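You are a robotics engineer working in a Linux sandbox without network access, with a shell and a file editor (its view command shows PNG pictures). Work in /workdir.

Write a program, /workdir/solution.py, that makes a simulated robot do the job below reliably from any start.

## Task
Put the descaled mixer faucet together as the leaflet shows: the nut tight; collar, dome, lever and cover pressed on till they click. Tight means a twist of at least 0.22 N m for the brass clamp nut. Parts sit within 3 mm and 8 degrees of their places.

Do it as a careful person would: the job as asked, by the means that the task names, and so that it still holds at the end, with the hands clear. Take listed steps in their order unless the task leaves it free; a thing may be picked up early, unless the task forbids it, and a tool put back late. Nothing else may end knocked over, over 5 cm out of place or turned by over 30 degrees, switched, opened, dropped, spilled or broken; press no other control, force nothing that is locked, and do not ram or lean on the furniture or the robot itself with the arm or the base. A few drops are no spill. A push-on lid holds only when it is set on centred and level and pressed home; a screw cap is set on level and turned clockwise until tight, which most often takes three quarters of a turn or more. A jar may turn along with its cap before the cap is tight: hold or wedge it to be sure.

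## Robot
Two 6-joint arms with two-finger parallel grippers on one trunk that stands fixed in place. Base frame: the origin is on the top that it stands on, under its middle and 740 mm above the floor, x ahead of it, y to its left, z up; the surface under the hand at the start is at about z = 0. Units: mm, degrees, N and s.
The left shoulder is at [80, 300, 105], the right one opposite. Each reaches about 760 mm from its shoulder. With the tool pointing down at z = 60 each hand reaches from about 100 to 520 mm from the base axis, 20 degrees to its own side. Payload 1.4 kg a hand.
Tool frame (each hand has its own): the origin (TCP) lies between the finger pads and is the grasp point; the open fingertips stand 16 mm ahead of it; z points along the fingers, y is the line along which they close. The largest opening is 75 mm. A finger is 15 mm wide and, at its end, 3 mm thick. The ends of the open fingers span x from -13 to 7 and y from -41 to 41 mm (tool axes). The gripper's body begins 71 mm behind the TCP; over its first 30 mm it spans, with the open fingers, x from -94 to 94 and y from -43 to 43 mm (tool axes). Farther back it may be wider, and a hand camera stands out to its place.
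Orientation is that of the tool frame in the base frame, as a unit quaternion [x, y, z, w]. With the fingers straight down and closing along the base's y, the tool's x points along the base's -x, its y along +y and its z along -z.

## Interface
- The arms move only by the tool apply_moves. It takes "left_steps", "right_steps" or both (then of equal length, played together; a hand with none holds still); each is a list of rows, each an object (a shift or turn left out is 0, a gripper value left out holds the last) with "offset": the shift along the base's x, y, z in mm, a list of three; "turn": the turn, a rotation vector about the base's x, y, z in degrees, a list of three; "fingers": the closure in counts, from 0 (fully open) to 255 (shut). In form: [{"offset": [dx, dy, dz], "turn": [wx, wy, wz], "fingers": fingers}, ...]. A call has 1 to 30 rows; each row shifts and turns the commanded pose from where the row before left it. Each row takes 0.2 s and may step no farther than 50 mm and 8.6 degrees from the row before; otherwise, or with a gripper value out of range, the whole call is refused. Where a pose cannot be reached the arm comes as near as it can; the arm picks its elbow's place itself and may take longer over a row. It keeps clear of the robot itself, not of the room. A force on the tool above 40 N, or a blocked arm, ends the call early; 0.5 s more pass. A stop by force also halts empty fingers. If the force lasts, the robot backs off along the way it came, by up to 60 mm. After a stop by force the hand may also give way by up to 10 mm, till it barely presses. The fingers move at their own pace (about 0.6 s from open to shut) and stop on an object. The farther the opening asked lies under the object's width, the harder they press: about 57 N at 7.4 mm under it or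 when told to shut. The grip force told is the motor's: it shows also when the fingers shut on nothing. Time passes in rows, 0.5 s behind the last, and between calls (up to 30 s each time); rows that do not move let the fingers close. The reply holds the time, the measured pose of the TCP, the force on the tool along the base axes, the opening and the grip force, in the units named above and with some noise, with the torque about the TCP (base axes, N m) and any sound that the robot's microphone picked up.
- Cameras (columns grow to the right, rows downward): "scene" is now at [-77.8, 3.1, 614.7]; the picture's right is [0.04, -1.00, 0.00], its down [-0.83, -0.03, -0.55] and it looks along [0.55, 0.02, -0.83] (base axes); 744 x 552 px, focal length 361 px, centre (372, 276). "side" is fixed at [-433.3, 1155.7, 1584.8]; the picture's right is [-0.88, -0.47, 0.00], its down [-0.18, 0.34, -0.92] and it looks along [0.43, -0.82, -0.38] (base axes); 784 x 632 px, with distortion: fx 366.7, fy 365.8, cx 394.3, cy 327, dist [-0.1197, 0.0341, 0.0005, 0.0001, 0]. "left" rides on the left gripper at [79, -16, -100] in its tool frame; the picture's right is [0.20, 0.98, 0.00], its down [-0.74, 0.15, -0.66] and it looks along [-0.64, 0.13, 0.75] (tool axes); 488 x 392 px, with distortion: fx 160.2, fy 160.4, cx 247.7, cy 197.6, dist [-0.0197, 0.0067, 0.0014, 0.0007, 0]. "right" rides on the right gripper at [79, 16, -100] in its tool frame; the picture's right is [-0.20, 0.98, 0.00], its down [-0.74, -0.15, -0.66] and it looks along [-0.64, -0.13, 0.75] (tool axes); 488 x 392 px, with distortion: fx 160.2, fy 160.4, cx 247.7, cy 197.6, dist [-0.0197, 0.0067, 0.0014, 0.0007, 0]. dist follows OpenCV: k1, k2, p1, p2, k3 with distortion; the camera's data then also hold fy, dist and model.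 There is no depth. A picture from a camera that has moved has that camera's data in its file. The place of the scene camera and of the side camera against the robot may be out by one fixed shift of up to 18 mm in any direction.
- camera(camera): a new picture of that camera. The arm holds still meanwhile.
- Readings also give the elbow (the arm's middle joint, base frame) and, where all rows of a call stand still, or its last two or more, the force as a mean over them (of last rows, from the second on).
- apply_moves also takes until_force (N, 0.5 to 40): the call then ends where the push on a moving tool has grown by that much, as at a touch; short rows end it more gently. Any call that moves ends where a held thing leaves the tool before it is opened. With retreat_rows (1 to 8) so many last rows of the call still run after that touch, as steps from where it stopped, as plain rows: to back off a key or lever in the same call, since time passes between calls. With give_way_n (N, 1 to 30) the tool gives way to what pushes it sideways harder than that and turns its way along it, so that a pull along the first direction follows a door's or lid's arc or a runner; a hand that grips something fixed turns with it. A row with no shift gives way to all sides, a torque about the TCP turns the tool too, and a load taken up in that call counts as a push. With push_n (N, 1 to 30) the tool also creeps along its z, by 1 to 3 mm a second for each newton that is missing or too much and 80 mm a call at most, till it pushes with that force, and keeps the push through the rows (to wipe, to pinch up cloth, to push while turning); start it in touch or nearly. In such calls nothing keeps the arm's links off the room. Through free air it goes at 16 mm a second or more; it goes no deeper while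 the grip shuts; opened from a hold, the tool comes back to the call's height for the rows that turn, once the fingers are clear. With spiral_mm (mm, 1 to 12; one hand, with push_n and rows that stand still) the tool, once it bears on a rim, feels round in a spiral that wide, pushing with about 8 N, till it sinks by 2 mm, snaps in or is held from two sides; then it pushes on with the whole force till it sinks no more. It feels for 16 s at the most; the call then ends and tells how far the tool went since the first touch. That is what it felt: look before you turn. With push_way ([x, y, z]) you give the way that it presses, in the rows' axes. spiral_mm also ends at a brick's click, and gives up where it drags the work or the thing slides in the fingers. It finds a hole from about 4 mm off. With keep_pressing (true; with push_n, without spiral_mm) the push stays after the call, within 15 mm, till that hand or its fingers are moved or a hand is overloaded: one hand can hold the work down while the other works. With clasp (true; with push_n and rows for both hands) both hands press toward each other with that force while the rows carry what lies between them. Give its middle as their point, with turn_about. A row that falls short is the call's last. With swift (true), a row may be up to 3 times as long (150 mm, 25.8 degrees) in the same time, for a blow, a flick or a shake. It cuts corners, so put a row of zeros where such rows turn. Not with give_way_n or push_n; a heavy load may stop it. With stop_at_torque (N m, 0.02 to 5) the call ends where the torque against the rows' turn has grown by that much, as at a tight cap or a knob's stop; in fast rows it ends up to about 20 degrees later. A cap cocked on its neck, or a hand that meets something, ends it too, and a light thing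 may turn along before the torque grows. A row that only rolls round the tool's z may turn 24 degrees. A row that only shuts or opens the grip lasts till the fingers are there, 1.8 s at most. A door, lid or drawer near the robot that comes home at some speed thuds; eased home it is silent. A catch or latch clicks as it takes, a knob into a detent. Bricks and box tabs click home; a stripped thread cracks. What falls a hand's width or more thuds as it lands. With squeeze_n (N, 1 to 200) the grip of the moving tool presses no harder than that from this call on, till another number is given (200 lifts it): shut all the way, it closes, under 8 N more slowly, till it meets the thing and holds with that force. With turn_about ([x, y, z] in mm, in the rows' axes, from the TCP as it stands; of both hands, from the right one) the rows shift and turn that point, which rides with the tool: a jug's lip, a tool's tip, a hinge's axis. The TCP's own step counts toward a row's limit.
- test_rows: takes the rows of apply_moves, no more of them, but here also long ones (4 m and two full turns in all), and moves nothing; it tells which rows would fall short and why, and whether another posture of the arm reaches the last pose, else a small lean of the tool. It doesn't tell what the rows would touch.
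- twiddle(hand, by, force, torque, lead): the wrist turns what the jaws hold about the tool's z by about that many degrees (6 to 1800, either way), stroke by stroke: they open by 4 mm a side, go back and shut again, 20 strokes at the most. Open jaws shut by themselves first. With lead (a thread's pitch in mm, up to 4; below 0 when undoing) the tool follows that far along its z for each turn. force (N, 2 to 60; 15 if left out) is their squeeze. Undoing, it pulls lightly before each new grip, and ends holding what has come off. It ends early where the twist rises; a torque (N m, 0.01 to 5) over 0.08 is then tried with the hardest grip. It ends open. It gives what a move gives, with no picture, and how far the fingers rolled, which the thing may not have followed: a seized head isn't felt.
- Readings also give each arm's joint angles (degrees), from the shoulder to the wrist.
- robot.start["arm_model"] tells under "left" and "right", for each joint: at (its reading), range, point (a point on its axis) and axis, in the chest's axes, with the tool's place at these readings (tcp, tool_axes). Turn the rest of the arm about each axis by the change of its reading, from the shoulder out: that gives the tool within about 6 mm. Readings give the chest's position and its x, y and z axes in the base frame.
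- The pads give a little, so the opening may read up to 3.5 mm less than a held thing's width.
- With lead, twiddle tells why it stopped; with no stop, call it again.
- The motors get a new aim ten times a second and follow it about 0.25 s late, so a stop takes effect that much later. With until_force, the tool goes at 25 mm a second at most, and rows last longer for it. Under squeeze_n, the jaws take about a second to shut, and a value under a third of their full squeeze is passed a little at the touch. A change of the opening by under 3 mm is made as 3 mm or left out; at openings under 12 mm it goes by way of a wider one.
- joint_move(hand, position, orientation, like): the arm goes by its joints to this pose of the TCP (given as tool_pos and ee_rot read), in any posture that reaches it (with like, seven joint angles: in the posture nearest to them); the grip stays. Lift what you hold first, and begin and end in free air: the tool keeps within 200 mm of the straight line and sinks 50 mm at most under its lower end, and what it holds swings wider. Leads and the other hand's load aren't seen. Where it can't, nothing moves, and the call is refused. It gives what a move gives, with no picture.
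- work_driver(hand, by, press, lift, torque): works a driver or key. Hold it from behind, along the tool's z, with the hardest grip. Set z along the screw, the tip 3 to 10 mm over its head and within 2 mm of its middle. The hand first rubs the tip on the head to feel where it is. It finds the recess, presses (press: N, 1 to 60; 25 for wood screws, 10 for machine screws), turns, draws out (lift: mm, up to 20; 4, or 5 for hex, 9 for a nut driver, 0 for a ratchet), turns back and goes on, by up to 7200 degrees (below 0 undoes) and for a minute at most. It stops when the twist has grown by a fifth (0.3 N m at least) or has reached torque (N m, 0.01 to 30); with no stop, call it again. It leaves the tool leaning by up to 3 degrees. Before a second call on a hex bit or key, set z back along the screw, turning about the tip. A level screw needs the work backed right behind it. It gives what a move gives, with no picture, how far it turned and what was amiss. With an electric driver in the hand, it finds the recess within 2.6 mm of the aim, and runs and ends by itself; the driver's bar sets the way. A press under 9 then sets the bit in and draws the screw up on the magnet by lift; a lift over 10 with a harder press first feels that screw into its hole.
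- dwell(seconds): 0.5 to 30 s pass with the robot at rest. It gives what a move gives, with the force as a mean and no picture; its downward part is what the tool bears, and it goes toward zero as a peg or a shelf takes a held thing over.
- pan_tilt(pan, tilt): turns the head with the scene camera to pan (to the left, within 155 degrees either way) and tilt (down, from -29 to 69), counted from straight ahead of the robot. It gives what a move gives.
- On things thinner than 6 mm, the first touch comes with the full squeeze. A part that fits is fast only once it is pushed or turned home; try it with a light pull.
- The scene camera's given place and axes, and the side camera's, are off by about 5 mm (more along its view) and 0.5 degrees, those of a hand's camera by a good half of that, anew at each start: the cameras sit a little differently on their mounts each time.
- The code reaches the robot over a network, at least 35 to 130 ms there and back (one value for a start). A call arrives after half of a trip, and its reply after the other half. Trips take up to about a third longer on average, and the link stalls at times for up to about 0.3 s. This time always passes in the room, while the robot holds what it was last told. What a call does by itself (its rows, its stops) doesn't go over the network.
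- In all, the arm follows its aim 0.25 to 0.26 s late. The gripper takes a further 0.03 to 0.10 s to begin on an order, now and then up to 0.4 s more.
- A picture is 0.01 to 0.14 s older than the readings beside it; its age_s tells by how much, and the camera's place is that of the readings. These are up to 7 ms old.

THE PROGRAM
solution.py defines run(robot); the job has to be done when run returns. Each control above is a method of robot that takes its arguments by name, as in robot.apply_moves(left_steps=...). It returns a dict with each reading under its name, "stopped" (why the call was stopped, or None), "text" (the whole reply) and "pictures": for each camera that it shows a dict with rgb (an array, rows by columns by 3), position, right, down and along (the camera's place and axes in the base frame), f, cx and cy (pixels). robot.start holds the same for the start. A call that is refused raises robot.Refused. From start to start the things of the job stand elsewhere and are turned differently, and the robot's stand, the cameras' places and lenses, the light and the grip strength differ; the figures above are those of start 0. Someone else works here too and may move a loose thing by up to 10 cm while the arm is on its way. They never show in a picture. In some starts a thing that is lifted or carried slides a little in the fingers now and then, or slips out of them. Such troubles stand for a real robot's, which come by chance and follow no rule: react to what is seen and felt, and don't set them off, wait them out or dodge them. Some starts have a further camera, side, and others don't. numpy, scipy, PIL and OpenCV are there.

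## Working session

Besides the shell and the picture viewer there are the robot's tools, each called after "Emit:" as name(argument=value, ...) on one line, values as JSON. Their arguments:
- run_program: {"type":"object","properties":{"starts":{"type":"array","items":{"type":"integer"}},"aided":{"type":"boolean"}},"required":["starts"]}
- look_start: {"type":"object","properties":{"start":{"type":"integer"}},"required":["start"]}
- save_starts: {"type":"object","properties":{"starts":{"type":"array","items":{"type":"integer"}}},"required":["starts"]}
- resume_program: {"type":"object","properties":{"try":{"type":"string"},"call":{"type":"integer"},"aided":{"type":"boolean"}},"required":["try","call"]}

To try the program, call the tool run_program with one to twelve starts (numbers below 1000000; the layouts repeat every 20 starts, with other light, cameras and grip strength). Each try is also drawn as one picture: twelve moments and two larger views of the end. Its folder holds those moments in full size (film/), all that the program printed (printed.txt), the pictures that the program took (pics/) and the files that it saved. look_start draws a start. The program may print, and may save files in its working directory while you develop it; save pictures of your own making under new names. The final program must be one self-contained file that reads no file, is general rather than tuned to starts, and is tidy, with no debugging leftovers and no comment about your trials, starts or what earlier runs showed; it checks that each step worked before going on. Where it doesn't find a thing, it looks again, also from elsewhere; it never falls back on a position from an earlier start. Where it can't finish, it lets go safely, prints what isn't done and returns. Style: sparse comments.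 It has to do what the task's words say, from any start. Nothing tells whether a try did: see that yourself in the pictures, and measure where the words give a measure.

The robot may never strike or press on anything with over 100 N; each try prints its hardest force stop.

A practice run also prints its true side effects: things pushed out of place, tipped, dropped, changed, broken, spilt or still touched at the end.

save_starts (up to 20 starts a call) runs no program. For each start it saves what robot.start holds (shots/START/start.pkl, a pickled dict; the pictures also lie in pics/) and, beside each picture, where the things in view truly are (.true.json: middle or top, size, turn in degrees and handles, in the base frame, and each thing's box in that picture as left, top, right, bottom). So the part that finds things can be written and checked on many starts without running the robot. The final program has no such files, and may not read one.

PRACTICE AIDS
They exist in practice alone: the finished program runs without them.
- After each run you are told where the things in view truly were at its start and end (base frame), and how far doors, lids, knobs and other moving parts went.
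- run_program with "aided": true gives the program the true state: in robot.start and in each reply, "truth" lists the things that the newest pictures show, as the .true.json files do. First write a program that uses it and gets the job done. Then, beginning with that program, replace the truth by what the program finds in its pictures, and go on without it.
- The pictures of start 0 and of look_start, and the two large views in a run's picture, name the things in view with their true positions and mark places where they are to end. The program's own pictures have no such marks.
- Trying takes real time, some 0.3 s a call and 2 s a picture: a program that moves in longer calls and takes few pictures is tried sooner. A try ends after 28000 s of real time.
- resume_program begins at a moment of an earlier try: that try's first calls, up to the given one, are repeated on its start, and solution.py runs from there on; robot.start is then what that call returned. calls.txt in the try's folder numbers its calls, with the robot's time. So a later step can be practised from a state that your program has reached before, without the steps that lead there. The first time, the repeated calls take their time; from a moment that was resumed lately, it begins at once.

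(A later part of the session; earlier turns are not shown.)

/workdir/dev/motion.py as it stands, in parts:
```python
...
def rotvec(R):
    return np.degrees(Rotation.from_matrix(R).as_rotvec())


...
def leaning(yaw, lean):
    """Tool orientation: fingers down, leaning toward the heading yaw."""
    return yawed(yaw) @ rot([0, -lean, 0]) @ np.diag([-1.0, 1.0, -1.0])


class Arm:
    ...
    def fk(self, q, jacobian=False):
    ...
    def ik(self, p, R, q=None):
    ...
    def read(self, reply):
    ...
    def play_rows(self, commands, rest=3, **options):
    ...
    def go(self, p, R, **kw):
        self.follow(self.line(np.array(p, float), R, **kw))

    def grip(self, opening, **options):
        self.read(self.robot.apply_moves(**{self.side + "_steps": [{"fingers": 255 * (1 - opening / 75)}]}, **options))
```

Emit:
run_program(starts=[0,3,5,8,10,15], aided=true)

```text
start 0: the program ran to its end; ended at 86 s after 58 calls; force stops 0; side effects: none; picture: runs/006_start0/film.png
truly, at the start (base frame, mm): faucet body middle [335.0, 11.0, 80.0], turned -115.0 degrees; white glide ring middle [446.0, -201.0, 15.0], turned -92.0 degrees; black seal ring middle [440.0, -341.0, 15.0], turned -92.0 degrees; swivel spout middle [370.0, 345.0, 39.0], turned -90.0 degrees; black seal ring middle [361.0, -197.0, 15.0], turned -92.0 degrees; white glide ring middle [355.0, -337.0, 15.0], turned -92.0 degrees; blue mixer cartridge middle [266.0, -269.0, 41.0], turned -2.0 degrees; chrome collar middle [274.0, -193.0, 10.0], turned -92.0 degrees; brass clamp nut middle [267.0, -343.0, 18.0], turned -92.0 degrees; chrome dome middle [451.0, 210.0, 21.0], turned -90.0 degrees; mixer lever middle [308.0, 255.0, 20.0], turned -90.0 degrees;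 grey screw cover middle [278.0, 192.0, 10.0], turned -90.0 degrees; orange tray middle [363.0, 280.0, 17.0], turned -90.0 degrees; yellow tray middle [358.0, -267.0, 6.0], turned -92.0 degrees; faucet leaflet middle [623.0, 303.0, 133.0], turned -92.0 degrees
truly, at the end (base frame, mm): faucet body middle [335.0, 11.0, 80.0], turned -115.0 degrees; white glide ring middle [446.0, -201.0, 15.0], turned -92.0 degrees; black seal ring middle [440.0, -341.0, 15.0], turned -92.0 degrees; swivel spout middle [370.0, 345.0, 39.0], turned -90.0 degrees; black seal ring middle [361.0, -197.0, 15.0], turned -92.0 degrees; white glide ring middle [355.0, -337.0, 15.0], turned -92.0 degrees; blue mixer cartridge middle [266.0, -269.0, 41.0], turned -2.0 degrees; chrome collar middle [274.0, -193.0, 10.0], turned -92.0 degrees; brass clamp nut middle [267.0, -343.0, 18.0], turned -92.0 degrees; chrome dome middle [451.0, 210.0, 21.0], turned -90.0 degrees; mixer lever middle [308.0, 255.0, 20.0], turned -90.0 degrees; grey screw cover middle [278.0, 192.0, 10.0], turned -90.0 degrees; orange tray middle [363.0, 280.0, 17.0], turned -90.0 degrees; yellow tray middle [358.0, -267.0, 6.0], turned -92.0 degrees; faucet leaflet middle [623.0, 303.0, 133.0], turned -92.0 degrees
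  ] lim 39.0
right brass clamp nut [ 257. -343.  100.] err [-0.8  2.  -2.1] [-0.08  0.54  0.66] lim 36.0
right brass clamp nut [ 257. -343.  100.] err [ 1.  -0.2  0.9] [ 0.15 -0.35 -0.22] lim 36.0
right None [ 260. -300.  235.] err [1.  1.6 0.4] [ 0.02  0.1  -0.11] lim 5.0
right post235 [335.  11. 235.] err [-0.5 -1.5 -0.4] [ 0.14 -0.19  0.17] lim 20.0
right post235 [335.  11. 235.] err [ 0.7 -1.1  1.9] [-0.02 -0.23 -0.13] lim 19.0
right post185 [335.  11. 185.] err [ 1.3  2.2 -7.1] [-0.51  0.42  0.05] lim 30.0
right post185 [335.  11. 185.] err [ 1.4 -1.8  1.3] [ 0.07 -0.05 -0.37] lim 29.0
right post185 [335.  11. 185.] err [-1.3  0.5 -2.3] [-0.22  0.24  0.27] lim 29.0
right None [335.  11. 235.] err [ 0.3 -1.4  0.9] [-0.02 -0.23 -0.13] lim 19.0
right watch [288.63 -41.44 200.  ] err [-0.23  2.94  4.3 ] [ 0.33 -0.37  0.08] lim 34.0
right watch [287.59  -4.88 210.  ] err [ 0.91 -0.62 -1.4 ] [-0.43  0.48  0.21] lim 24.0
right None [ 260. -300.  235.] err [ 0.3  0.7 -0.6] [ 0.13  0.1  -0.09] lim 5.0
[[ 0.02 -0.28 -0.03 -0.09 -0.06  0.12]
 [ 0.28  1.15  1.18  1.02  0.78  0.86]]
left chrome dome [441. 210. 100.] err [-2.5 -1.   3.3] [-0.01 -0.47  0.03] lim 43.0
left chrome dome [441. 210. 100.] err [-0.5  0.4  1.5] [-0.08 -0.35 -0.11] lim 43.0
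left mixer lever [298. 255. 100.] err [ 2.7 -2.3 -0.3] [ 0.03 -0.17 -0.52] lim 41.0
left mixer lever [298. 255. 100.] err [-0.1  0.  -1.3] [-0.15  0.09  0.38] lim 41.0
left grey screw cover [268. 192. 100.] err [-1.7  0.4  0.4] [ 0.04  0.32 -0.18] lim 39.0
left grey screw cover [268. 192. 100.] err [ 1.1 -1.3 -3.3] [ 0.06  0.43 -0.18] lim 40.0
left None [260. 300. 235.] err [3.2 0.7 3.1] [ 0.22 -0.6   0.04] lim 5.0
left post235 [335.  11. 235.] err [-0.3  0.   2.1] [-0.16 -0.11  0.22] lim 20.0
left post235 [335.  11. 235.] err [-1.   0.1 -1.6] [ 0.15  0.2  -0.38] lim 21.0
left post185 [335.  11. 185.] err [ 0.1 -0.8 -5. ] [ 0.47  0.15 -0.07] lim 31.0
left post185 [335.  11. 185.] err [-0.4  2.4 -4.7] [0.61 0.64 0.17] lim 30.0
left post185 [335.  11. 185.] err [-1.1 -0.9 -1.1] [ 0.06  0.33 -0.18] lim 30.0
left None [335.  11. 235.] err [1.6 0.9 9. ] [-1.03 -1.16  0.34] lim 21.0
left watch [286.75  61.71 200.  ] err [-1.45  1.79  2.1 ] [-0.21  0.11 -0.22] lim 34.0
left watch [287.04  25.14 210.  ] err [-3.74  0.46 -6.7 ] [ 0.43  0.85 -0.24] lim 25.0
left None [260. 300. 235.] err [ 2.5 -1.   1.1] [0.5  0.21 0.45] lim 5.0
[[-0.51 -0.43  0.02 -0.25 -0.35 -0.71]
 [ 0.64  0.86  0.86  1.41  1.    0.95]]
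wall 102.22557091712952

start 3: the program ran to its end; ended at 81 s after 54 calls; force stops 0; side effects: none; picture: runs/006_start3/film.png
truly, at the start (base frame, mm): faucet body middle [302.0, -145.0, 80.0], turned -95.0 degrees; white glide ring middle [400.0, -333.0, 15.0], turned -79.0 degrees; black seal ring middle [428.0, -470.0, 15.0], turned -79.0 degrees; swivel spout middle [320.0, 195.0, 39.0], turned -90.0 degrees; black seal ring middle [317.0, -350.0, 15.0], turned -79.0 degrees; white glide ring middle [344.0, -487.0, 15.0], turned -79.0 degrees; blue mixer cartridge middle [242.0, -443.0, 41.0], turned 11.0 degrees; chrome collar middle [231.0, -367.0, 10.0], turned -79.0 degrees; brass clamp nut middle [260.0, -515.0, 18.0], turned -79.0 degrees; chrome dome middle [401.0, 60.0, 21.0], turned -90.0 degrees; mixer lever middle [258.0, 105.0, 20.0], turned -90.0 degrees; grey screw cover middle [228.0, 42.0, 10.0], turned -90.0 degrees; yellow tray middle [330.0, -419.0, 6.0], turned -79.0 degrees; orange tray middle [313.0, 130.0, 17.0], turned -90.0 degrees; faucet leaflet middle [565.0, 114.0, 133.0], turned -90.0 degrees
truly, at the end (base frame, mm): faucet body middle [302.0, -145.0, 80.0], turned -95.0 degrees; white glide ring middle [400.0, -333.0, 15.0], turned -79.0 degrees; black seal ring middle [428.0, -470.0, 15.0], turned -79.0 degrees; swivel spout middle [320.0, 195.0, 39.0], turned -90.0 degrees; black seal ring middle [317.0, -350.0, 15.0], turned -79.0 degrees; white glide ring middle [344.0, -487.0, 15.0], turned -79.0 degrees; blue mixer cartridge middle [242.0, -443.0, 41.0], turned 11.0 degrees; chrome collar middle [231.0, -367.0, 10.0], turned -79.0 degrees; brass clamp nut middle [260.0, -515.0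, 18.0], turned -79.0 degrees; chrome dome middle [401.0, 60.0, 21.0], turned -90.0 degrees; mixer lever middle [258.0, 105.0, 20.0], turned -90.0 degrees; grey screw cover middle [228.0, 42.0, 10.0], turned -90.0 degrees; yellow tray middle [330.0, -419.0, 6.0], turned -79.0 degrees; orange tray middle [313.0, 130.0, 17.0], turned -90.0 degrees; faucet leaflet middle [565.0, 114.0, 133.0], turned -90.0 degrees
.0
right chrome collar [ 221. -367.  100.] err [13.6  1.1  4.2] [-0.59 -1.35  0.54] lim 34.0
right chrome collar [ 221. -367.  100.] err [12.3  2.1  3.4] [-0.47 -1.01  0.79] lim 34.0
right brass clamp nut [ 250. -515.  100.] err [ 6.5 -1.9  1.2] [-0.13 -0.23  0.37] lim 44.0
right brass clamp nut [ 250. -515.  100.] err [-5.4  6.8  7.2] [-0.01 -0.22 -0.14] lim 41.0
right None [ 260. -300.  235.] err [ 9.9 -4.1 -4.2] [0.57 0.55 1.28] lim 6.0
right post235 [ 302. -145.  235.] err [  9.3 -11.9   1.1] [-0.23 -0.99  1.22] lim 21.0
right post235 [ 302. -145.  235.] err [ 2.1 -3.8  1.6] [-0.68 -0.75  1.23] lim 21.0
right post185 [ 302. -145.  185.] err [ 3.3  0.7 -1.4] [-0.32  0.44 -0.09] lim 29.0
right post185 [ 302. -145.  185.] err [ 0.6 -0.2  0.3] [ 0.06 -0.17  0.06] lim 30.0
right post185 [ 302. -145.  185.] err [-0.8 -1.6 -1.7] [-0.39  0.19 -0.03] lim 29.0
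right None [ 302. -145.  235.] err [-1.7  2.6  3.1] [0.77 0.38 0.59] lim 20.0
right watch [ 243.05 -182.75  200.  ] err [ 2.05 -0.35 -3.2 ] [ 0.55 -0.39  0.01] lim 27.0
right watch [ 252.05 -147.3   210.  ] err [ 5.55 -7.1  -1.  ] [-1.26 -1.64  0.32] lim 20.0
right None [ 260. -300.  235.] err [ 0.4 -3.3  0. ] [ 0.18  1.72 -4.52] lim 4.0
[[ 1.83 -3.27  1.78  2.55  0.63  3.19]
 [ 2.45  0.65  0.72  1.15  1.45  2.6 ]]
left chrome dome [391.  60. 100.] err [0.5 1.2 1.2] [ 0.5  -0.35  0.22] lim 41.0
left chrome dome [391.  60. 100.] err [1.8 1.6 0.9] [ 0.05 -0.2   0.23] lim 42.0
left mixer lever [248. 105. 100.] err [ 0.3 -1.2 -0.7] [-0.04  0.19  0.01] lim 43.0
left mixer lever [248. 105. 100.] err [ 0.  -0.7 -0.6] [-0.07  0.05 -0.13] lim 43.0
left grey screw cover [218.  42. 100.] err [ 0.5  1.1 -2.1] [0.05 0.18 0.31] lim 44.0
left grey screw cover [218.  42. 100.] err [-1.2 -0.4 -1.3] [ 0.02  0.14 -0.21] lim 44.0
left None [260. 300. 235.] err [-1.2 -0.5 -2. ] [ 0.27  0.44 -0.18] lim 5.0
no path post235
left post185 [ 302. -145.  185.] err [-0.9  0.1  8.5] [-1.19 -0.5  -0.17] lim 14.0
left post185 [ 302. -145.  185.] err [ 0.4 -0.5  5.8] [-0.48 -0.51 -0.22] lim 13.0
left post185 [ 302. -145.  185.] err [ -1.5  -0.3 -10.1] [ 0.89  0.88 -0.23] lim 14.0
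no path None
left watch [268.56 -83.51 200.  ] err [ 0.54 -1.59  5.1 ] [-0.2  -0.24  0.02] lim 31.0
left watch [ 259.35 -118.9   210.  ] err [-0.85  1.3  -5.2 ] [ 0.44  0.53 -0.33] lim 18.0
left None [260. 300. 235.] err [ 0.3  2.5 -1.8] [0.14 1.13 0.49] lim 4.0
[[ 0.38 -0.18 -0.86  0.04  0.27  0.16]
 [ 0.28  1.13  0.7   1.29  1.03  0.77]]
wall 87.73282265663147

start 5: the program ran to its end; ended at 88 s after 62 calls; force stops 0; side effects: none; picture: runs/006_start5/film.png
truly, at the start (base frame, mm): faucet body middle [301.0, 66.0, 80.0], turned -102.0 degrees; white glide ring middle [364.0, -155.0, 15.0], turned -90.0 degrees; black seal ring middle [363.0, -295.0, 15.0], turned -90.0 degrees; swivel spout middle [272.0, 393.0, 39.0], turned -90.0 degrees; white glide ring middle [278.0, -295.0, 15.0], turned -90.0 degrees; blue mixer cartridge middle [187.0, -231.0, 41.0], turned 0.0 degrees; chrome collar middle [192.0, -155.0, 10.0], turned -90.0 degrees; brass clamp nut middle [190.0, -305.0, 18.0], turned -90.0 degrees; chrome dome middle [352.0, 258.0, 21.0], turned -90.0 degrees; mixer lever middle [209.0, 303.0, 20.0], turned -90.0 degrees; faucet leaflet middle [531.0, 362.0, 133.0], turned -90.0 degrees; yellow tray middle [279.0, -225.0, 6.0], turned -90.0 degrees; orange tray middle [264.0, 328.0, 17.0], turned -90.0 degrees
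truly, at the end (base frame, mm): faucet body middle [301.0, 66.0, 80.0], turned -102.0 degrees; white glide ring middle [364.0, -155.0, 15.0], turned -90.0 degrees; black seal ring middle [363.0, -295.0, 15.0], turned -90.0 degrees; swivel spout middle [272.0, 393.0, 39.0], turned -90.0 degrees; black seal ring middle [279.0, -155.0, 15.0], turned -90.0 degrees; white glide ring middle [278.0, -295.0, 15.0], turned -90.0 degrees; blue mixer cartridge middle [187.0, -231.0, 41.0], turned 0.0 degrees; chrome collar middle [192.0, -155.0, 10.0], turned -90.0 degrees; brass clamp nut middle [190.0, -305.0, 18.0], turned -90.0 degrees; chrome dome middle [352.0, 258.0, 21.0], turned -90.0 degrees; mixer lever middle [209.0, 303.0, 20.0], turned -90.0 degrees; faucet leaflet middle [531.0, 362.0, 133.0], turned -90.0 degrees; orange tray middle [264.0, 328.0, 17.0], turned -90.0 degrees; yellow tray middle [279.0, -225.0, 6.0], turned -90.0 degrees
11.17] lim 16.0
right None [ 260. -300.  235.] err [-135.5   34.4  -99.7] [-3.02 -0.75  5.95] lim 2.0
right post235 [301.  66. 235.] err [ 106.1 -375.9  -92.3] [-24.33 -11.49  27.82] lim 29.0
right post235 [301.  66. 235.] err [ 166.3 -172.8   16.9] [-32.59 -19.06  40.56] lim 2.0
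right post185 [301.  66. 185.] err [ 162.9 -169.3   66.7] [-29.74 -19.34  41.08] lim 2.0
right post185 [301.  66. 185.] err [ 155.  -163.4   65.4] [-26.81 -18.68  42.36] lim 1.0
right post185 [301.  66. 185.] err [ 141.7 -164.8   65.3] [-25.15 -17.95  44.72] lim 2.0
right None [301.  66. 235.] err [ 134.6 -166.    15.8] [-26.54 -17.37  46.37] lim 1.0
right watch [262.5    7.54 200.  ] err [ 149.9  -133.34   42.9 ] [-28.51 -16.32  55.98] lim 1.0
right watch [256.31  43.58 210.  ] err [ 155.19 -169.48   30.5 ] [-33.42  -8.61  85.82] lim 1.0
right None [ 260. -300.  235.] err [180.2 174.7   7.7] [-25.13 -10.42 111.42] lim 1.0
[[  50.9   -38.11   76.53 -104.69   12.83  473.61]
 [  78.88   39.39   57.45   20.1     7.9   142.85]]
left chrome dome [342. 258. 100.] err [-0.4  0.4 -0.1] [-0.27 -0.21  0.85] lim 43.0
left chrome dome [342. 258. 100.] err [-1.9  0.5 -1.6] [ 0.36  0.44 -0.2 ] lim 43.0
left mixer lever [199. 303. 100.] err [ 44.3 -12.9   2.6] [ 0.38 -1.01 -3.89] lim 34.0
left mixer lever [199. 303. 100.] err [ 43.7 -12.7   2.3] [ 0.38 -0.79 -3.89] lim 33.0
left grey screw cover [169. 240. 100.] err [73.6 50.3  2.2] [ 0.21 -0.73 24.02] lim 33.0
left grey screw cover [169. 240. 100.] err [73.5 50.3  2.1] [ 0.21 -0.73 24.02] lim 33.0
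left None [260. 300. 235.] err [-25.3  -1.9 -52.5] [ 7.82 11.39 25.96] lim 2.0
left post235 [301.  66. 235.] err [-79.2  51.1  38.5] [-16.66   1.01 -30.24] lim 12.0
left post235 [301.  66. 235.] err [-66.5  19.   22.9] [-2.63 -5.08  3.54] lim 20.0
left post185 [301.  66. 185.] err [182.8  -6.9  35. ] [ -5.28 -15.98  40.21] lim 36.0
left post185 [301.  66. 185.] err [-58.6 117.4 -31.3] [  0.02  -3.11 -26.61] lim 26.0
left post185 [301.  66. 185.] err [-118.1   15.6  -24.1] [ 3.   -2.29 -0.23] lim 29.0
left None [301.  66. 235.] err [113.3  -2.7  -5.9] [ 0.82  0.14 43.4 ] lim 10.0
left watch [250.78 114.76 200.  ] err [-21.08  16.14 -15.4 ] [-15.76  -0.12 -26.82] lim 33.0
left watch [252.52  78.23 210.  ] err [-52.82  27.37 -39.9 ] [-11.67  -5.48 -11.96] lim 41.0
left None [260. 300. 235.] err [119.1  -6.   -0.2] [24.34 -7.64 31.79] lim 2.0
[[ 32.24 -22.15  -0.3   18.15  -6.09 -14.34]
 [ 25.34   3.27  -1.94   6.89 -11.65  15.21]]
wall 98.62049627304077

start 8: the program ran to its end; ended at 87 s after 58 calls; force stops 0; side effects: none; picture: runs/006_start8/film.png
truly, at the start (base frame, mm): faucet body middle [307.0, 65.0, 80.0], turned -69.0 degrees; white glide ring middle [391.0, -149.0, 15.0], turned -82.0 degrees; black seal ring middle [410.0, -288.0, 15.0], turned -82.0 degrees; swivel spout middle [320.0, 395.0, 39.0], turned -90.0 degrees; black seal ring middle [307.0, -161.0, 15.0], turned -82.0 degrees; white glide ring middle [326.0, -299.0, 15.0], turned -82.0 degrees; blue mixer cartridge middle [226.0, -249.0, 41.0], turned 8.0 degrees; chrome collar middle [220.0, -173.0, 10.0], turned -82.0 degrees; brass clamp nut middle [240.0, -321.0, 18.0], turned -82.0 degrees; chrome dome middle [401.0, 260.0, 21.0], turned -90.0 degrees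; mixer lever middle [258.0, 305.0, 20.0], turned -90.0 degrees; orange tray middle [313.0, 330.0, 17.0], turned -90.0 degrees; yellow tray middle [316.0, -230.0, 6.0], turned -82.0 degrees; faucet leaflet middle [568.0, 336.0, 133.0], turned -91.0 degrees
truly, at the end (base frame, mm): faucet body middle [310.0, 97.0, 80.0], turned -81.0 degrees; white glide ring middle [391.0, -149.0, 15.0], turned -82.0 degrees; black seal ring middle [410.0, -288.0, 15.0], turned -82.0 degrees; swivel spout middle [320.0, 396.0, 39.0], turned -90.0 degrees; black seal ring middle [307.0, -161.0, 15.0], turned -82.0 degrees; white glide ring middle [326.0, -299.0, 15.0], turned -82.0 degrees; blue mixer cartridge middle [226.0, -249.0, 41.0], turned 8.0 degrees; chrome collar middle [220.0, -173.0, 10.0], turned -82.0 degrees; brass clamp nut middle [240.0, -321.0, 18.0], turned -82.0 degrees; chrome dome middle [401.0, 261.0, 21.0], turned -90.0 degrees; mixer lever middle [258.0, 306.0, 20.0], turned -90.0 degrees; grey screw cover middle [228.0, 243.0, 10.0], turned -90.0 degrees; orange tray middle [313.0, 331.0, 17.0], turned -90.0 degrees; faucet leaflet middle [568.0, 336.0, 133.0], turned -91.0 degrees; yellow tray middle [316.0, -230.0, 6.0], turned -82.0 degrees
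 0.06  0.22 30.42] lim 32.0
right brass clamp nut [ 230. -321.  100.] err [-13.1 100.8   0. ] [ 0.07  0.33 30.43] lim 32.0
right None [ 260. -300.  235.] err [-87.9  26.5 -32.6] [2.05 0.42 4.49] lim 2.0
right post235 [307.  65. 235.] err [113.9 -60.6 -44.4] [-6.68  1.61 19.29] lim 1.0
right post235 [307.  65. 235.] err [106.9 -57.5 -49. ] [-7.63  1.55 23.1 ] lim 1.0
right post185 [307.  65. 185.] err [ 30.4 -44.5 -22.5] [ 9.   -6.71  1.89] lim 51.0
right post185 [307.  65. 185.] err [ -8.   58.5 -19.3] [8.6  0.53 3.56] lim 40.0
right post185 [307.  65. 185.] err [ 169.1 -432.9   40.7] [  2.98  -4.78 -63.02] lim 27.0
right None [307.  65. 235.] err [-41.2  31.3  -3.5] [2.91 3.5  8.94] lim 18.0
right watch [267.77   7.03 200.  ] err [ 32.13 -24.83 -31.5 ] [-2.63  1.78 -5.76] lim 37.0
right watch [262.03  43.15 210.  ] err [ 4.17  8.55 18.3 ] [  9.47 -10.77   6.92] lim 44.0
right None [ 260. -300.  235.] err [-36.1  30.2  36.8] [ 3.88 -8.9   4.73] lim 2.0
[[  2.42  11.2  -13.82  17.32  28.22  46.37]
 [  2.93   6.59   7.19   7.09   0.48   4.52]]
left chrome dome [391. 260. 100.] err [-0.2 -4.8  0. ] [-0.28 -0.33 -0.06] lim 45.0
left chrome dome [391. 260. 100.] err [-1.4 -1.9 -0.3] [ 0.23  0.09 -0.66] lim 44.0
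left mixer lever [248. 305. 100.] err [0.5 3.5 2.9] [ 0.53 -0.76  0.43] lim 34.0
left mixer lever [248. 305. 100.] err [-0.3  0.1 -1.3] [ 0.3   0.65 -0.2 ] lim 34.0
left grey screw cover [218. 242. 100.] err [27.4 57.4 -2.9] [ 0.43  1.16 18.51] lim 34.0
left grey screw cover [218. 242. 100.] err [27.2 57.3 -3. ] [ 0.46  1.16 18.4 ] lim 34.0
left None [260. 300. 235.] err [ 5.6 17.7 -0.4] [-1.08  2.99 12.78] lim 3.0
left post235 [307.  65. 235.] err [-137.2   24.4   16. ] [-3.86  5.79 -6.72] lim 14.0
left post235 [307.  65. 235.] err [-18.6 -40.5  -8.5] [-3.01 -2.05 -1.2 ] lim 29.0
left post185 [307.  65. 185.] err [ 3.8 18.5 28.1] [-2.47 -5.49  1.48] lim 32.0
left post185 [307.  65. 185.] err [-27.9  -4.9  -9.7] [3.3  5.27 3.12] lim 26.0
left post185 [307.  65. 185.] err [ 0.4  1.1 -7.1] [ 1.53 -0.21 -0.27] lim 32.0
left None [307.  65. 235.] err [ 4.7 -6.7  3.3] [-0.85 -0.37  0.77] lim 22.0
left watch [256.29 113.25 200.  ] err [11.91 16.35  7.6 ] [-0.56  0.97 -0.44] lim 28.0
left watch [258.4   76.73 210.  ] err [-17.     7.17  -2.5 ] [-0.74  0.19  0.33] lim 22.0
left None [260. 300. 235.] err [92.4  5.4  6.4] [ 5.01 -2.04 -0.54] lim 10.0
[[ 18.03  -5.27   3.94   1.36  -3.66 -14.8 ]
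 [ -0.53  -0.88   0.37   2.49   1.99  -0.63]]
wall 102.67205595970154

start 10: the program ran to its end; ended at 82 s after 58 calls; force stops 0; side effects: none; picture: runs/006_start10/film.png
truly, at the start (base frame, mm): faucet body middle [376.0, -4.0, 80.0], turned -85.0 degrees; white glide ring middle [482.0, -216.0, 15.0], turned -94.0 degrees; black seal ring middle [472.0, -356.0, 15.0], turned -94.0 degrees; swivel spout middle [370.0, 345.0, 39.0], turned -90.0 degrees; black seal ring middle [397.0, -210.0, 15.0], turned -94.0 degrees; white glide ring middle [387.0, -350.0, 15.0], turned -94.0 degrees; blue mixer cartridge middle [300.0, -280.0, 41.0], turned -4.0 degrees; chrome collar middle [310.0, -204.0, 10.0], turned -94.0 degrees; brass clamp nut middle [299.0, -354.0, 18.0], turned -94.0 degrees; chrome dome middle [451.0, 210.0, 21.0], turned -90.0 degrees; mixer lever middle [308.0, 255.0, 20.0], turned -90.0 degrees; orange tray middle [363.0, 280.0, 17.0], turned -90.0 degrees; yellow tray middle [392.0, -280.0, 6.0], turned -94.0 degrees; faucet leaflet middle [618.0, 279.0, 133.0], turned -92.0 degrees
truly, at the end (base frame, mm): faucet body middle [376.0, -4.0, 80.0], turned -85.0 degrees; white glide ring middle [482.0, -216.0, 15.0], turned -94.0 degrees; black seal ring middle [472.0, -356.0, 15.0], turned -94.0 degrees; swivel spout middle [370.0, 345.0, 39.0], turned -90.0 degrees; black seal ring middle [397.0, -210.0, 15.0], turned -94.0 degrees; white glide ring middle [387.0, -350.0, 15.0], turned -94.0 degrees; blue mixer cartridge middle [300.0, -280.0, 41.0], turned -4.0 degrees; chrome collar middle [310.0, -204.0, 10.0], turned -94.0 degrees; brass clamp nut middle [299.0, -354.0, 18.0], turned -94.0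 degrees; chrome dome middle [439.0, 262.0, 21.0], turned -91.0 degrees; mixer lever middle [308.0, 255.0, 20.0], turned -90.0 degrees; orange tray middle [363.0, 280.0, 17.0], turned -90.0 degrees; yellow tray middle [392.0, -280.0, 6.0], turned -94.0 degrees; faucet leaflet middle [618.0, 279.0, 133.0], turned -92.0 degrees
.05  0.36 -0.21] lim 42.0
right brass clamp nut [ 289. -354.  100.] err [ 0.8  0.7 -2. ] [-0.02  0.51  0.37] lim 40.0
right brass clamp nut [ 289. -354.  100.] err [0.1 1.2 1. ] [-0.01 -0.22 -0.08] lim 40.0
right None [ 260. -300.  235.] err [ 1.1 -1.1  1.3] [-0.11 -0.37 -0.02] lim 5.0
right post235 [376.  -4. 235.] err [-3.2  0.6  4.8] [ 0.39 -0.46  0.04] lim 17.0
right post235 [376.  -4. 235.] err [ 1.9 -0.2  1.2] [0.31 0.05 0.04] lim 17.0
right post185 [376.  -4. 185.] err [-0.1  0.8 -9.7] [-0.91  1.27  0.  ] lim 28.0
right post185 [376.  -4. 185.] err [1.4 0.4 3.4] [ 0.43 -0.74 -0.11] lim 28.0
right post185 [376.  -4. 185.] err [-1.   0.1  1.6] [ 0.23 -0.1   0.19] lim 28.0
right None [376.  -4. 235.] err [1.2 0.7 2.5] [ 0.22 -0.23 -0.14] lim 17.0
right watch [324.91 -51.85 200.  ] err [-1.71 -0.75  0.1 ] [ 0.2  -0.11  0.12] lim 35.0
right watch [327.31 -15.36 210.  ] err [-0.11 -0.84 -3.6 ] [-0.29  0.65  0.17] lim 24.0
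right None [ 260. -300.  235.] err [-1.   0.6  0.7] [-0.43 -0.49 -0.2 ] lim 5.0
[[-0.14  0.26 -0.46  0.22 -0.13 -0.32]
 [ 0.51  0.94  1.03  1.23  1.33  0.83]]
left chrome dome [441. 210. 100.] err [-1.5 -0.6  1.4] [ 0.13 -0.01  0.17] lim 42.0
left chrome dome [441. 210. 100.] err [0.5 1.6 1.9] [ 0.11 -0.37  0.05] lim 43.0
left mixer lever [298. 255. 100.] err [-1.  -1.2  0.5] [-0.11  0.06 -0.32] lim 40.0
left mixer lever [298. 255. 100.] err [-0.5  0.9 -2.3] [0.31 0.64 0.12] lim 40.0
left grey screw cover [268. 192. 100.] err [ 0.8 -1.2 -0.2] [-0.27  0.04  0.36] lim 40.0
left grey screw cover [268. 192. 100.] err [-0.5  0.1 -0.5] [ 0.01  0.32 -0.07] lim 40.0
left None [260. 300. 235.] err [-0.1 -0.8  0.8] [ 0.04 -0.01 -0.22] lim 5.0
left post235 [376.  -4. 235.] err [0.5 1.8 3.4] [-0.38 -0.26  0.08] lim 17.0
left post235 [376.  -4. 235.] err [-0.3  1.4  2.7] [-0.21 -0.33  0.24] lim 17.0
left post185 [376.  -4. 185.] err [ 2.  -2.5 -6.7] [ 0.28  0.41 -0.08] lim 28.0
left post185 [376.  -4. 185.] err [ 1.5 -1.2  1.3] [-0.33 -0.37  0.07] lim 28.0
left post185 [376.  -4. 185.] err [-1.2  0.8  0. ] [0.38 0.13 0.1 ] lim 27.0
left None [376.  -4. 235.] err [0.6 2.6 0.7] [-0.22 -0.06  0.23] lim 17.0
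left watch [325.55  44.53 200.  ] err [-1.15 -0.53  1.5 ] [ 0.22 -0.2   0.05] lim 34.0
left watch [327.46   8.   210.  ] err [ 0.54 -0.5  -2.9 ] [ 0.1   0.64 -0.32] lim 24.0
left None [260. 300. 235.] err [-2.4  0.1  2.8] [ 0.52 -0.73  0.33] lim 5.0
[[-0.22  0.42 -0.23 -0.13 -0.24 -0.12]
 [ 0.54  0.9   0.89  1.02  0.98  0.79]]
wall 98.72603917121887

start 15: the program ran to its end; ended at 84 s after 58 calls; force stops 0; side effects: none; picture: runs/006_start15/film.png
truly, at the start (base frame, mm): faucet body middle [368.0, -43.0, 80.0], turned -71.0 degrees; white glide ring middle [456.0, -279.0, 15.0], turned -99.0 degrees; black seal ring middle [434.0, -418.0, 15.0], turned -99.0 degrees; swivel spout middle [368.0, 291.0, 39.0], turned -89.0 degrees; black seal ring middle [372.0, -266.0, 15.0], turned -99.0 degrees; white glide ring middle [350.0, -404.0, 15.0], turned -99.0 degrees; blue mixer cartridge middle [269.0, -327.0, 41.0], turned -9.0 degrees; chrome collar middle [286.0, -252.0, 10.0], turned -99.0 degrees; brass clamp nut middle [261.0, -400.0, 18.0], turned -99.0 degrees; chrome dome middle [452.0, 158.0, 21.0], turned -89.0 degrees; mixer lever middle [308.0, 199.0, 20.0], turned -89.0 degrees; yellow tray middle [361.0, -335.0, 6.0], turned -99.0 degrees; orange tray middle [362.0, 226.0, 17.0], turned -89.0 degrees; faucet leaflet middle [630.0, 247.0, 133.0], turned -91.0 degrees
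truly, at the end (base frame, mm): faucet body middle [368.0, -43.0, 80.0], turned -71.0 degrees; white glide ring middle [456.0, -279.0, 15.0], turned -99.0 degrees; black seal ring middle [434.0, -418.0, 15.0], turned -99.0 degrees; swivel spout middle [368.0, 291.0, 39.0], turned -89.0 degrees; black seal ring middle [372.0, -266.0, 15.0], turned -99.0 degrees; white glide ring middle [350.0, -404.0, 15.0], turned -99.0 degrees; blue mixer cartridge middle [269.0, -327.0, 41.0], turned -9.0 degrees; chrome collar middle [286.0, -252.0, 10.0], turned -99.0 degrees; brass clamp nut middle [261.0, -400.0, 18.0], turned -99.0 degrees; chrome dome middle [452.0, 158.0, 21.0], turned -89.0 degrees; mixer lever middle [308.0, 199.0, 20.0], turned -89.0 degrees; yellow tray middle [361.0, -335.0, 6.0], turned -99.0 degrees; orange tray middle [362.0, 226.0, 17.0], turned -89.0 degrees; faucet leaflet middle [630.0, 247.0, 133.0], turned -91.0 degrees
04  0.36  0.24] lim 38.0
right brass clamp nut [ 251. -400.  100.] err [-1.7 -0.1 -0.9] [-0.11  0.44 -0.38] lim 38.0
right brass clamp nut [ 251. -400.  100.] err [-0.2 -0.8 -0.1] [-0.13  0.1  -0.12] lim 38.0
right None [ 260. -300.  235.] err [-0.1  0.8  0.1] [ 0.23 -0.26  0.04] lim 5.0
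right post235 [368. -43. 235.] err [0.1 0.2 1.9] [ 0.17 -0.06 -0.  ] lim 20.0
right post235 [368. -43. 235.] err [ 0.1 -1.  -2.9] [-0.26  0.05 -0.01] lim 21.0
right post185 [368. -43. 185.] err [ 0.7  1.5 -6.7] [-0.68  0.94 -0.22] lim 30.0
right post185 [368. -43. 185.] err [ 1.9 -0.4 -1.1] [ 0.02  0.07 -0.25] lim 30.0
right post185 [368. -43. 185.] err [ 0.   0.2 -1.1] [-0.27  0.02  0.43] lim 30.0
right None [368. -43. 235.] err [-0.9 -1.7  6.1] [ 0.53 -0.82  0.13] lim 20.0
right watch [314.25 -87.85 200.  ] err [-1.45  1.35  0.8 ] [0.52 0.25 0.32] lim 34.0
right watch [318.74 -51.55 210.  ] err [-0.84 -0.65 -2.6 ] [-0.34  0.39  0.29] lim 24.0
right None [ 260. -300.  235.] err [-0.9  0.8  0.6] [-0.13 -0.6   0.09] lim 5.0
[[-0.05  0.34 -0.65  0.3   0.01 -0.12]
 [ 0.39  0.89  0.98  1.41  0.93  0.86]]
left chrome dome [442. 158. 100.] err [0.1 2.9 1.4] [ 0.44 -0.36  1.17] lim 42.0
left chrome dome [442. 158. 100.] err [ 1.4 -0.7  1.7] [ 0.11 -0.47 -0.09] lim 42.0
left mixer lever [298. 199. 100.] err [0.5 0.2 1.6] [ 0.36 -0.17 -0.9 ] lim 41.0
left mixer lever [298. 199. 100.] err [-0.8  1.4 -1.5] [0.11 0.28 0.09] lim 42.0
left grey screw cover [268. 136. 100.] err [-2.9 -1.9 -2.1] [-0.13  0.52 -0.53] lim 42.0
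left grey screw cover [268. 136. 100.] err [ 0.9 -1.5  1.3] [-0.25 -0.03 -0.25] lim 42.0
left None [260. 300. 235.] err [ 1.9  0.4 -0.2] [0.29 0.21 0.29] lim 5.0
left post235 [368. -43. 235.] err [1.3 3.  6.5] [-0.71 -0.43  0.57] lim 13.0
left post235 [368. -43. 235.] err [ 0.1  0.9 -0.5] [0.07 0.21 0.19] lim 13.0
left post185 [368. -43. 185.] err [-0.4 -0.3 -9.4] [ 0.91  0.91 -0.2 ] lim 25.0
left post185 [368. -43. 185.] err [-1.  -0.3 -1.4] [ 0.29  0.15 -0.15] lim 25.0
left post185 [368. -43. 185.] err [ 0.6 -0.3  0.8] [-0.17  0.15  0.14] lim 25.0
left None [368. -43. 235.] err [-0.1 -0.9  3.8] [-0.6  -0.71 -0.26] lim 13.0
left watch [321.23   9.08 200.  ] err [1.17 1.62 4.1 ] [-0.46 -0.24  0.07] lim 34.0
left watch [320.47 -27.48 210.  ] err [-1.77 -1.52 -3.3 ] [ 0.24  0.66 -0.35] lim 22.0
left None [260. 300. 235.] err [-2.2 -0.2  2.4] [ 0.43 -0.84  0.2 ] lim 5.0
[[-0.1   0.35 -0.05 -0.18 -0.13 -0.32]
 [ 0.31  0.94  1.14  1.23  1.    0.84]]
wall 102.79289531707764
```

```bash
cd /workdir; ls runs; cat runs/*_start5/printed.txt
```

```text
002_start3
003_start4
004_start0
005_start12
006_start0
006_start10
006_start15
006_start3
006_start5
006_start8
right None [ 379.5 -292.6  191.9] err [-1.5 -0.1  1.9] [ 0.   -0.15  0.  ] lim 17.0
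right survey [ 260. -300.  235.] err [-2.5 -0.6  0. ] [ 0.07 -0.6  -0.34] lim 5.0
right survey2 [ 240. -200.  245.] err [ 3.8  3.5 -4.5] [-0.67  1.18 -0.05] lim 6.0
right None [ 260. -300.  235.] err [ 1.2 -2.5  0.9] [-0.6  -0.01  0.7 ] lim 5.0
left None [376.7 292.6 187.8] err [-3.3 -0.9  1.8] [-0.17 -0.17 -0.38] lim 18.0
left survey [260. 300. 235.] err [-0.9  0.7  0.7] [ 0.05 -0.37  0.36] lim 5.0
left survey2 [240. 200. 245.] err [ 2.3 -6.  -2.9] [-0.03  1.33 -2.1 ] lim 6.0
left None [260. 300. 235.] err [1.2 2.2 0.3] [ 0.24 -0.15  2.38] lim 5.0
right white glide ring [ 354. -155.  100.] err [-0.9 -0.4  1.2] [ 0.49 -0.06 -0.92] lim 44.0
right white glide ring [ 354. -155.  100.] err [ 0.3  0.  -0.4] [0.01 0.01 0.07] lim 44.0
right chrome collar [ 182. -155.  100.] err [-0.8 -0.2  1.8] [ 0.54 -0.06  0.31] lim 34.0
right chrome collar [ 182. -155.  100.] err [-0.6  0.3 -1.4] [-0.24  0.26  0.26] lim 34.0
right brass clamp nut [ 180. -305.  100.] err [  0.7 122.6  -0.9] [-0.21  0.14 40.93] lim 31.0
right brass clamp nut [ 180. -305.  100.] err [-48.1  86.3  -8.3] [ 0.74  1.48 11.17] lim 16.0
right None [ 260. -300.  235.] err [-135.5   34.4  -99.7] [-3.02 -0.75  5.95] lim 2.0
right post235 [301.  66. 235.] err [ 106.1 -375.9  -92.3] [-24.33 -11.49  27.82] lim 29.0
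right post235 [301.  66. 235.] err [ 166.3 -172.8   16.9] [-32.59 -19.06  40.56] lim 2.0
right post185 [301.  66. 185.] err [ 162.9 -169.3   66.7] [-29.74 -19.34  41.08] lim 2.0
right post185 [301.  66. 185.] err [ 155.  -163.4   65.4] [-26.81 -18.68  42.36] lim 1.0
right post185 [301.  66. 185.] err [ 141.7 -164.8   65.3] [-25.15 -17.95  44.72] lim 2.0
right None [301.  66. 235.] err [ 134.6 -166.    15.8] [-26.54 -17.37  46.37] lim 1.0
right watch [262.5    7.54 200.  ] err [ 149.9  -133.34   42.9 ] [-28.51 -16.32  55.98] lim 1.0
right watch [256.31  43.58 210.  ] err [ 155.19 -169.48   30.5 ] [-33.42  -8.61  85.82] lim 1.0
right None [ 260. -300.  235.] err [180.2 174.7   7.7] [-25.13 -10.42 111.42] lim 1.0
[[  50.9   -38.11   76.53 -104.69   12.83  473.61]
 [  78.88   39.39   57.45   20.1     7.9   142.85]]
left chrome dome [342. 258. 100.] err [-0.4  0.4 -0.1] [-0.27 -0.21  0.85] lim 43.0
left chrome dome [342. 258. 100.] err [-1.9  0.5 -1.6] [ 0.36  0.44 -0.2 ] lim 43.0
left mixer lever [199. 303. 100.] err [ 44.3 -12.9   2.6] [ 0.38 -1.01 -3.89] lim 34.0
left mixer lever [199. 303. 100.] err [ 43.7 -12.7   2.3] [ 0.38 -0.79 -3.89] lim 33.0
left grey screw cover [169. 240. 100.] err [73.6 50.3  2.2] [ 0.21 -0.73 24.02] lim 33.0
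left grey screw cover [169. 240. 100.] err [73.5 50.3  2.1] [ 0.21 -0.73 24.02] lim 33.0
left None [260. 300. 235.] err [-25.3  -1.9 -52.5] [ 7.82 11.39 25.96] lim 2.0
left post235 [301.  66. 235.] err [-79.2  51.1  38.5] [-16.66   1.01 -30.24] lim 12.0
left post235 [301.  66. 235.] err [-66.5  19.   22.9] [-2.63 -5.08  3.54] lim 20.0
left post185 [301.  66. 185.] err [182.8  -6.9  35. ] [ -5.28 -15.98  40.21] lim 36.0
left post185 [301.  66. 185.] err [-58.6 117.4 -31.3] [  0.02  -3.11 -26.61] lim 26.0
left post185 [301.  66. 185.] err [-118.1   15.6  -24.1] [ 3.   -2.29 -0.23] lim 29.0
left None [301.  66. 235.] err [113.3  -2.7  -5.9] [ 0.82  0.14 43.4 ] lim 10.0
left watch [250.78 114.76 200.  ] err [-21.08  16.14 -15.4 ] [-15.76  -0.12 -26.82] lim 33.0
left watch [252.52  78.23 210.  ] err [-52.82  27.37 -39.9 ] [-11.67  -5.48 -11.96] lim 41.0
left None [260. 300. 235.] err [119.1  -6.   -0.2] [24.34 -7.64 31.79] lim 2.0
[[ 32.24 -22.15  -0.3   18.15  -6.09 -14.34]
 [ 25.34   3.27  -1.94   6.89 -11.65  15.21]]
wall 98.62049627304077
```

```bash
cd /workdir/dev
cat > ex5.py <<'EOF'
import pickle,time
np.set_printoptions(precision=2,suppress=True,linewidth=200)
def run(robot):
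    out=open('out.txt','w')
    a=Arm(robot,'right')
    def rowsto(ps):
        rows=[];p0,R0=a.fk(a.cmd)
        for p,R in ps:
            rows.append({'offset':list(p-p0),'turn':list(rotvec(R@R0.T))});p0,R0=p,R
        return rows
    t=time.time()
    for z in [15,80]:
      for tilt in [10,28]:
        for yaw in [0,40,70,95,-40,-70,-95]:
            ps=[(np.array([60+r,-300,z]),leaning(yaw,tilt)) for r in [260,230,200,180,160,140,120,100]]
            r=robot.test_rows(right_steps=rowsto(ps))
            print(z,tilt,yaw,{k:v for k,v in r.items() if k!='text'} if yaw==0 else '',r['text'],file=out)
    print('t',time.time()-t,file=out)
    a.go([330,-200,170],leaning(20,30))
    a.go([250,-130,100],leaning(40,30))
    a.grip(0)
    a.go([250,-130,40],leaning(40,30))
    tr=[]
    p,R=a.fk(a.cmd)
    for k in range(26):
        p=p-[0,0,3]
        a.play_rows([a.ik(p,R)],4); tr.append((a.cmd.copy(),a.q.copy(),a.force.copy(),a.reply['right_moment']))
        print(p,a.p,a.q-a.cmd,a.force,a.reply['right_moment'],file=out)
        if a.force[2]>28: break
    for k in range(k):
        p=p+[0,0,3]
        a.play_rows([a.ik(p,R)],4); tr.append((a.cmd.copy(),a.q.copy(),a.force.copy(),a.reply['right_moment']))
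        print(p,a.p,a.q-a.cmd,a.force,a.reply['right_moment'],file=out)
    def mv(rows,**kw):
        a.read(robot.apply_moves(right_steps=rows,**kw)); print(rows[0],len(rows),kw,a.p,a.force,a.reply['stopped'],[l for l in a.reply['text'].split('\n') if not l.startswith(('left','right_','chest','head','time'))],file=out)
    mv([{'offset':[0,0,-5]}]*12,until_force=8)
    mv([{}]*3); mv([{'offset':[0,0,10]}]*4+[{}]*3)
    mv([{'offset':[0,0,-5]}]*7+[{}]*3)
    mv([{}]*10,push_n=15,push_way=[0,0,-1])
    mv([{}]*3); mv([{'offset':[0,0,10]}]*6+[{}]*3)
    mv([{'offset':[0,0,40]}]*10+[{}]*3)
    mv([{'offset':[0,0,-40]}]*2+[{}]*3)
    pickle.dump(tr,open('tr.pkl','wb'))
EOF
cat motion.py ex5.py > ../solution.py
```

```text
(no output)
```

Emit:
run_program(starts=[10])

```text
start 10: the program ran to its end; ended at 62 s after 64 calls; force stops 0; side effects: none; picture: runs/007_start10/film.png
truly, at the start (base frame, mm): faucet body middle [376.0, -4.0, 80.0], turned -85.0 degrees; white glide ring middle [482.0, -216.0, 15.0], turned -94.0 degrees; black seal ring middle [472.0, -356.0, 15.0], turned -94.0 degrees; swivel spout middle [370.0, 345.0, 39.0], turned -90.0 degrees; black seal ring middle [397.0, -210.0, 15.0], turned -94.0 degrees; white glide ring middle [387.0, -350.0, 15.0], turned -94.0 degrees; blue mixer cartridge middle [300.0, -280.0, 41.0], turned -4.0 degrees; chrome collar middle [310.0, -204.0, 10.0], turned -94.0 degrees; brass clamp nut middle [299.0, -354.0, 18.0], turned -94.0 degrees; chrome dome middle [451.0, 210.0, 21.0], turned -90.0 degrees; mixer lever middle [308.0, 255.0, 20.0], turned -90.0 degrees; orange tray middle [363.0, 280.0, 17.0], turned -90.0 degrees; yellow tray middle [392.0, -280.0, 6.0], turned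 -94.0 degrees; faucet leaflet middle [618.0, 279.0, 133.0], turned -92.0 degrees
truly, at the end (base frame, mm): faucet body middle [376.0, -4.0, 80.0], turned -85.0 degrees; white glide ring middle [482.0, -216.0, 15.0], turned -94.0 degrees; black seal ring middle [472.0, -356.0, 15.0], turned -94.0 degrees; swivel spout middle [370.0, 345.0, 39.0], turned -90.0 degrees; black seal ring middle [397.0, -210.0, 15.0], turned -94.0 degrees; white glide ring middle [387.0, -350.0, 15.0], turned -94.0 degrees; blue mixer cartridge middle [300.0, -280.0, 41.0], turned -4.0 degrees; chrome collar middle [310.0, -204.0, 10.0], turned -94.0 degrees; brass clamp nut middle [299.0, -354.0, 18.0], turned -94.0 degrees; chrome dome middle [451.0, 210.0, 21.0], turned -90.0 degrees; mixer lever middle [308.0, 255.0, 20.0], turned -90.0 degrees; grey screw cover middle [278.0, 192.0, 10.0], turned -90.0 degrees; orange tray middle [363.0, 280.0, 17.0], turned -90.0 degrees; faucet leaflet middle [618.0, 279.0, 133.0], turned -92.0 degrees; yellow tray middle [392.0, -280.0, 6.0], turned -94.0 degrees
```

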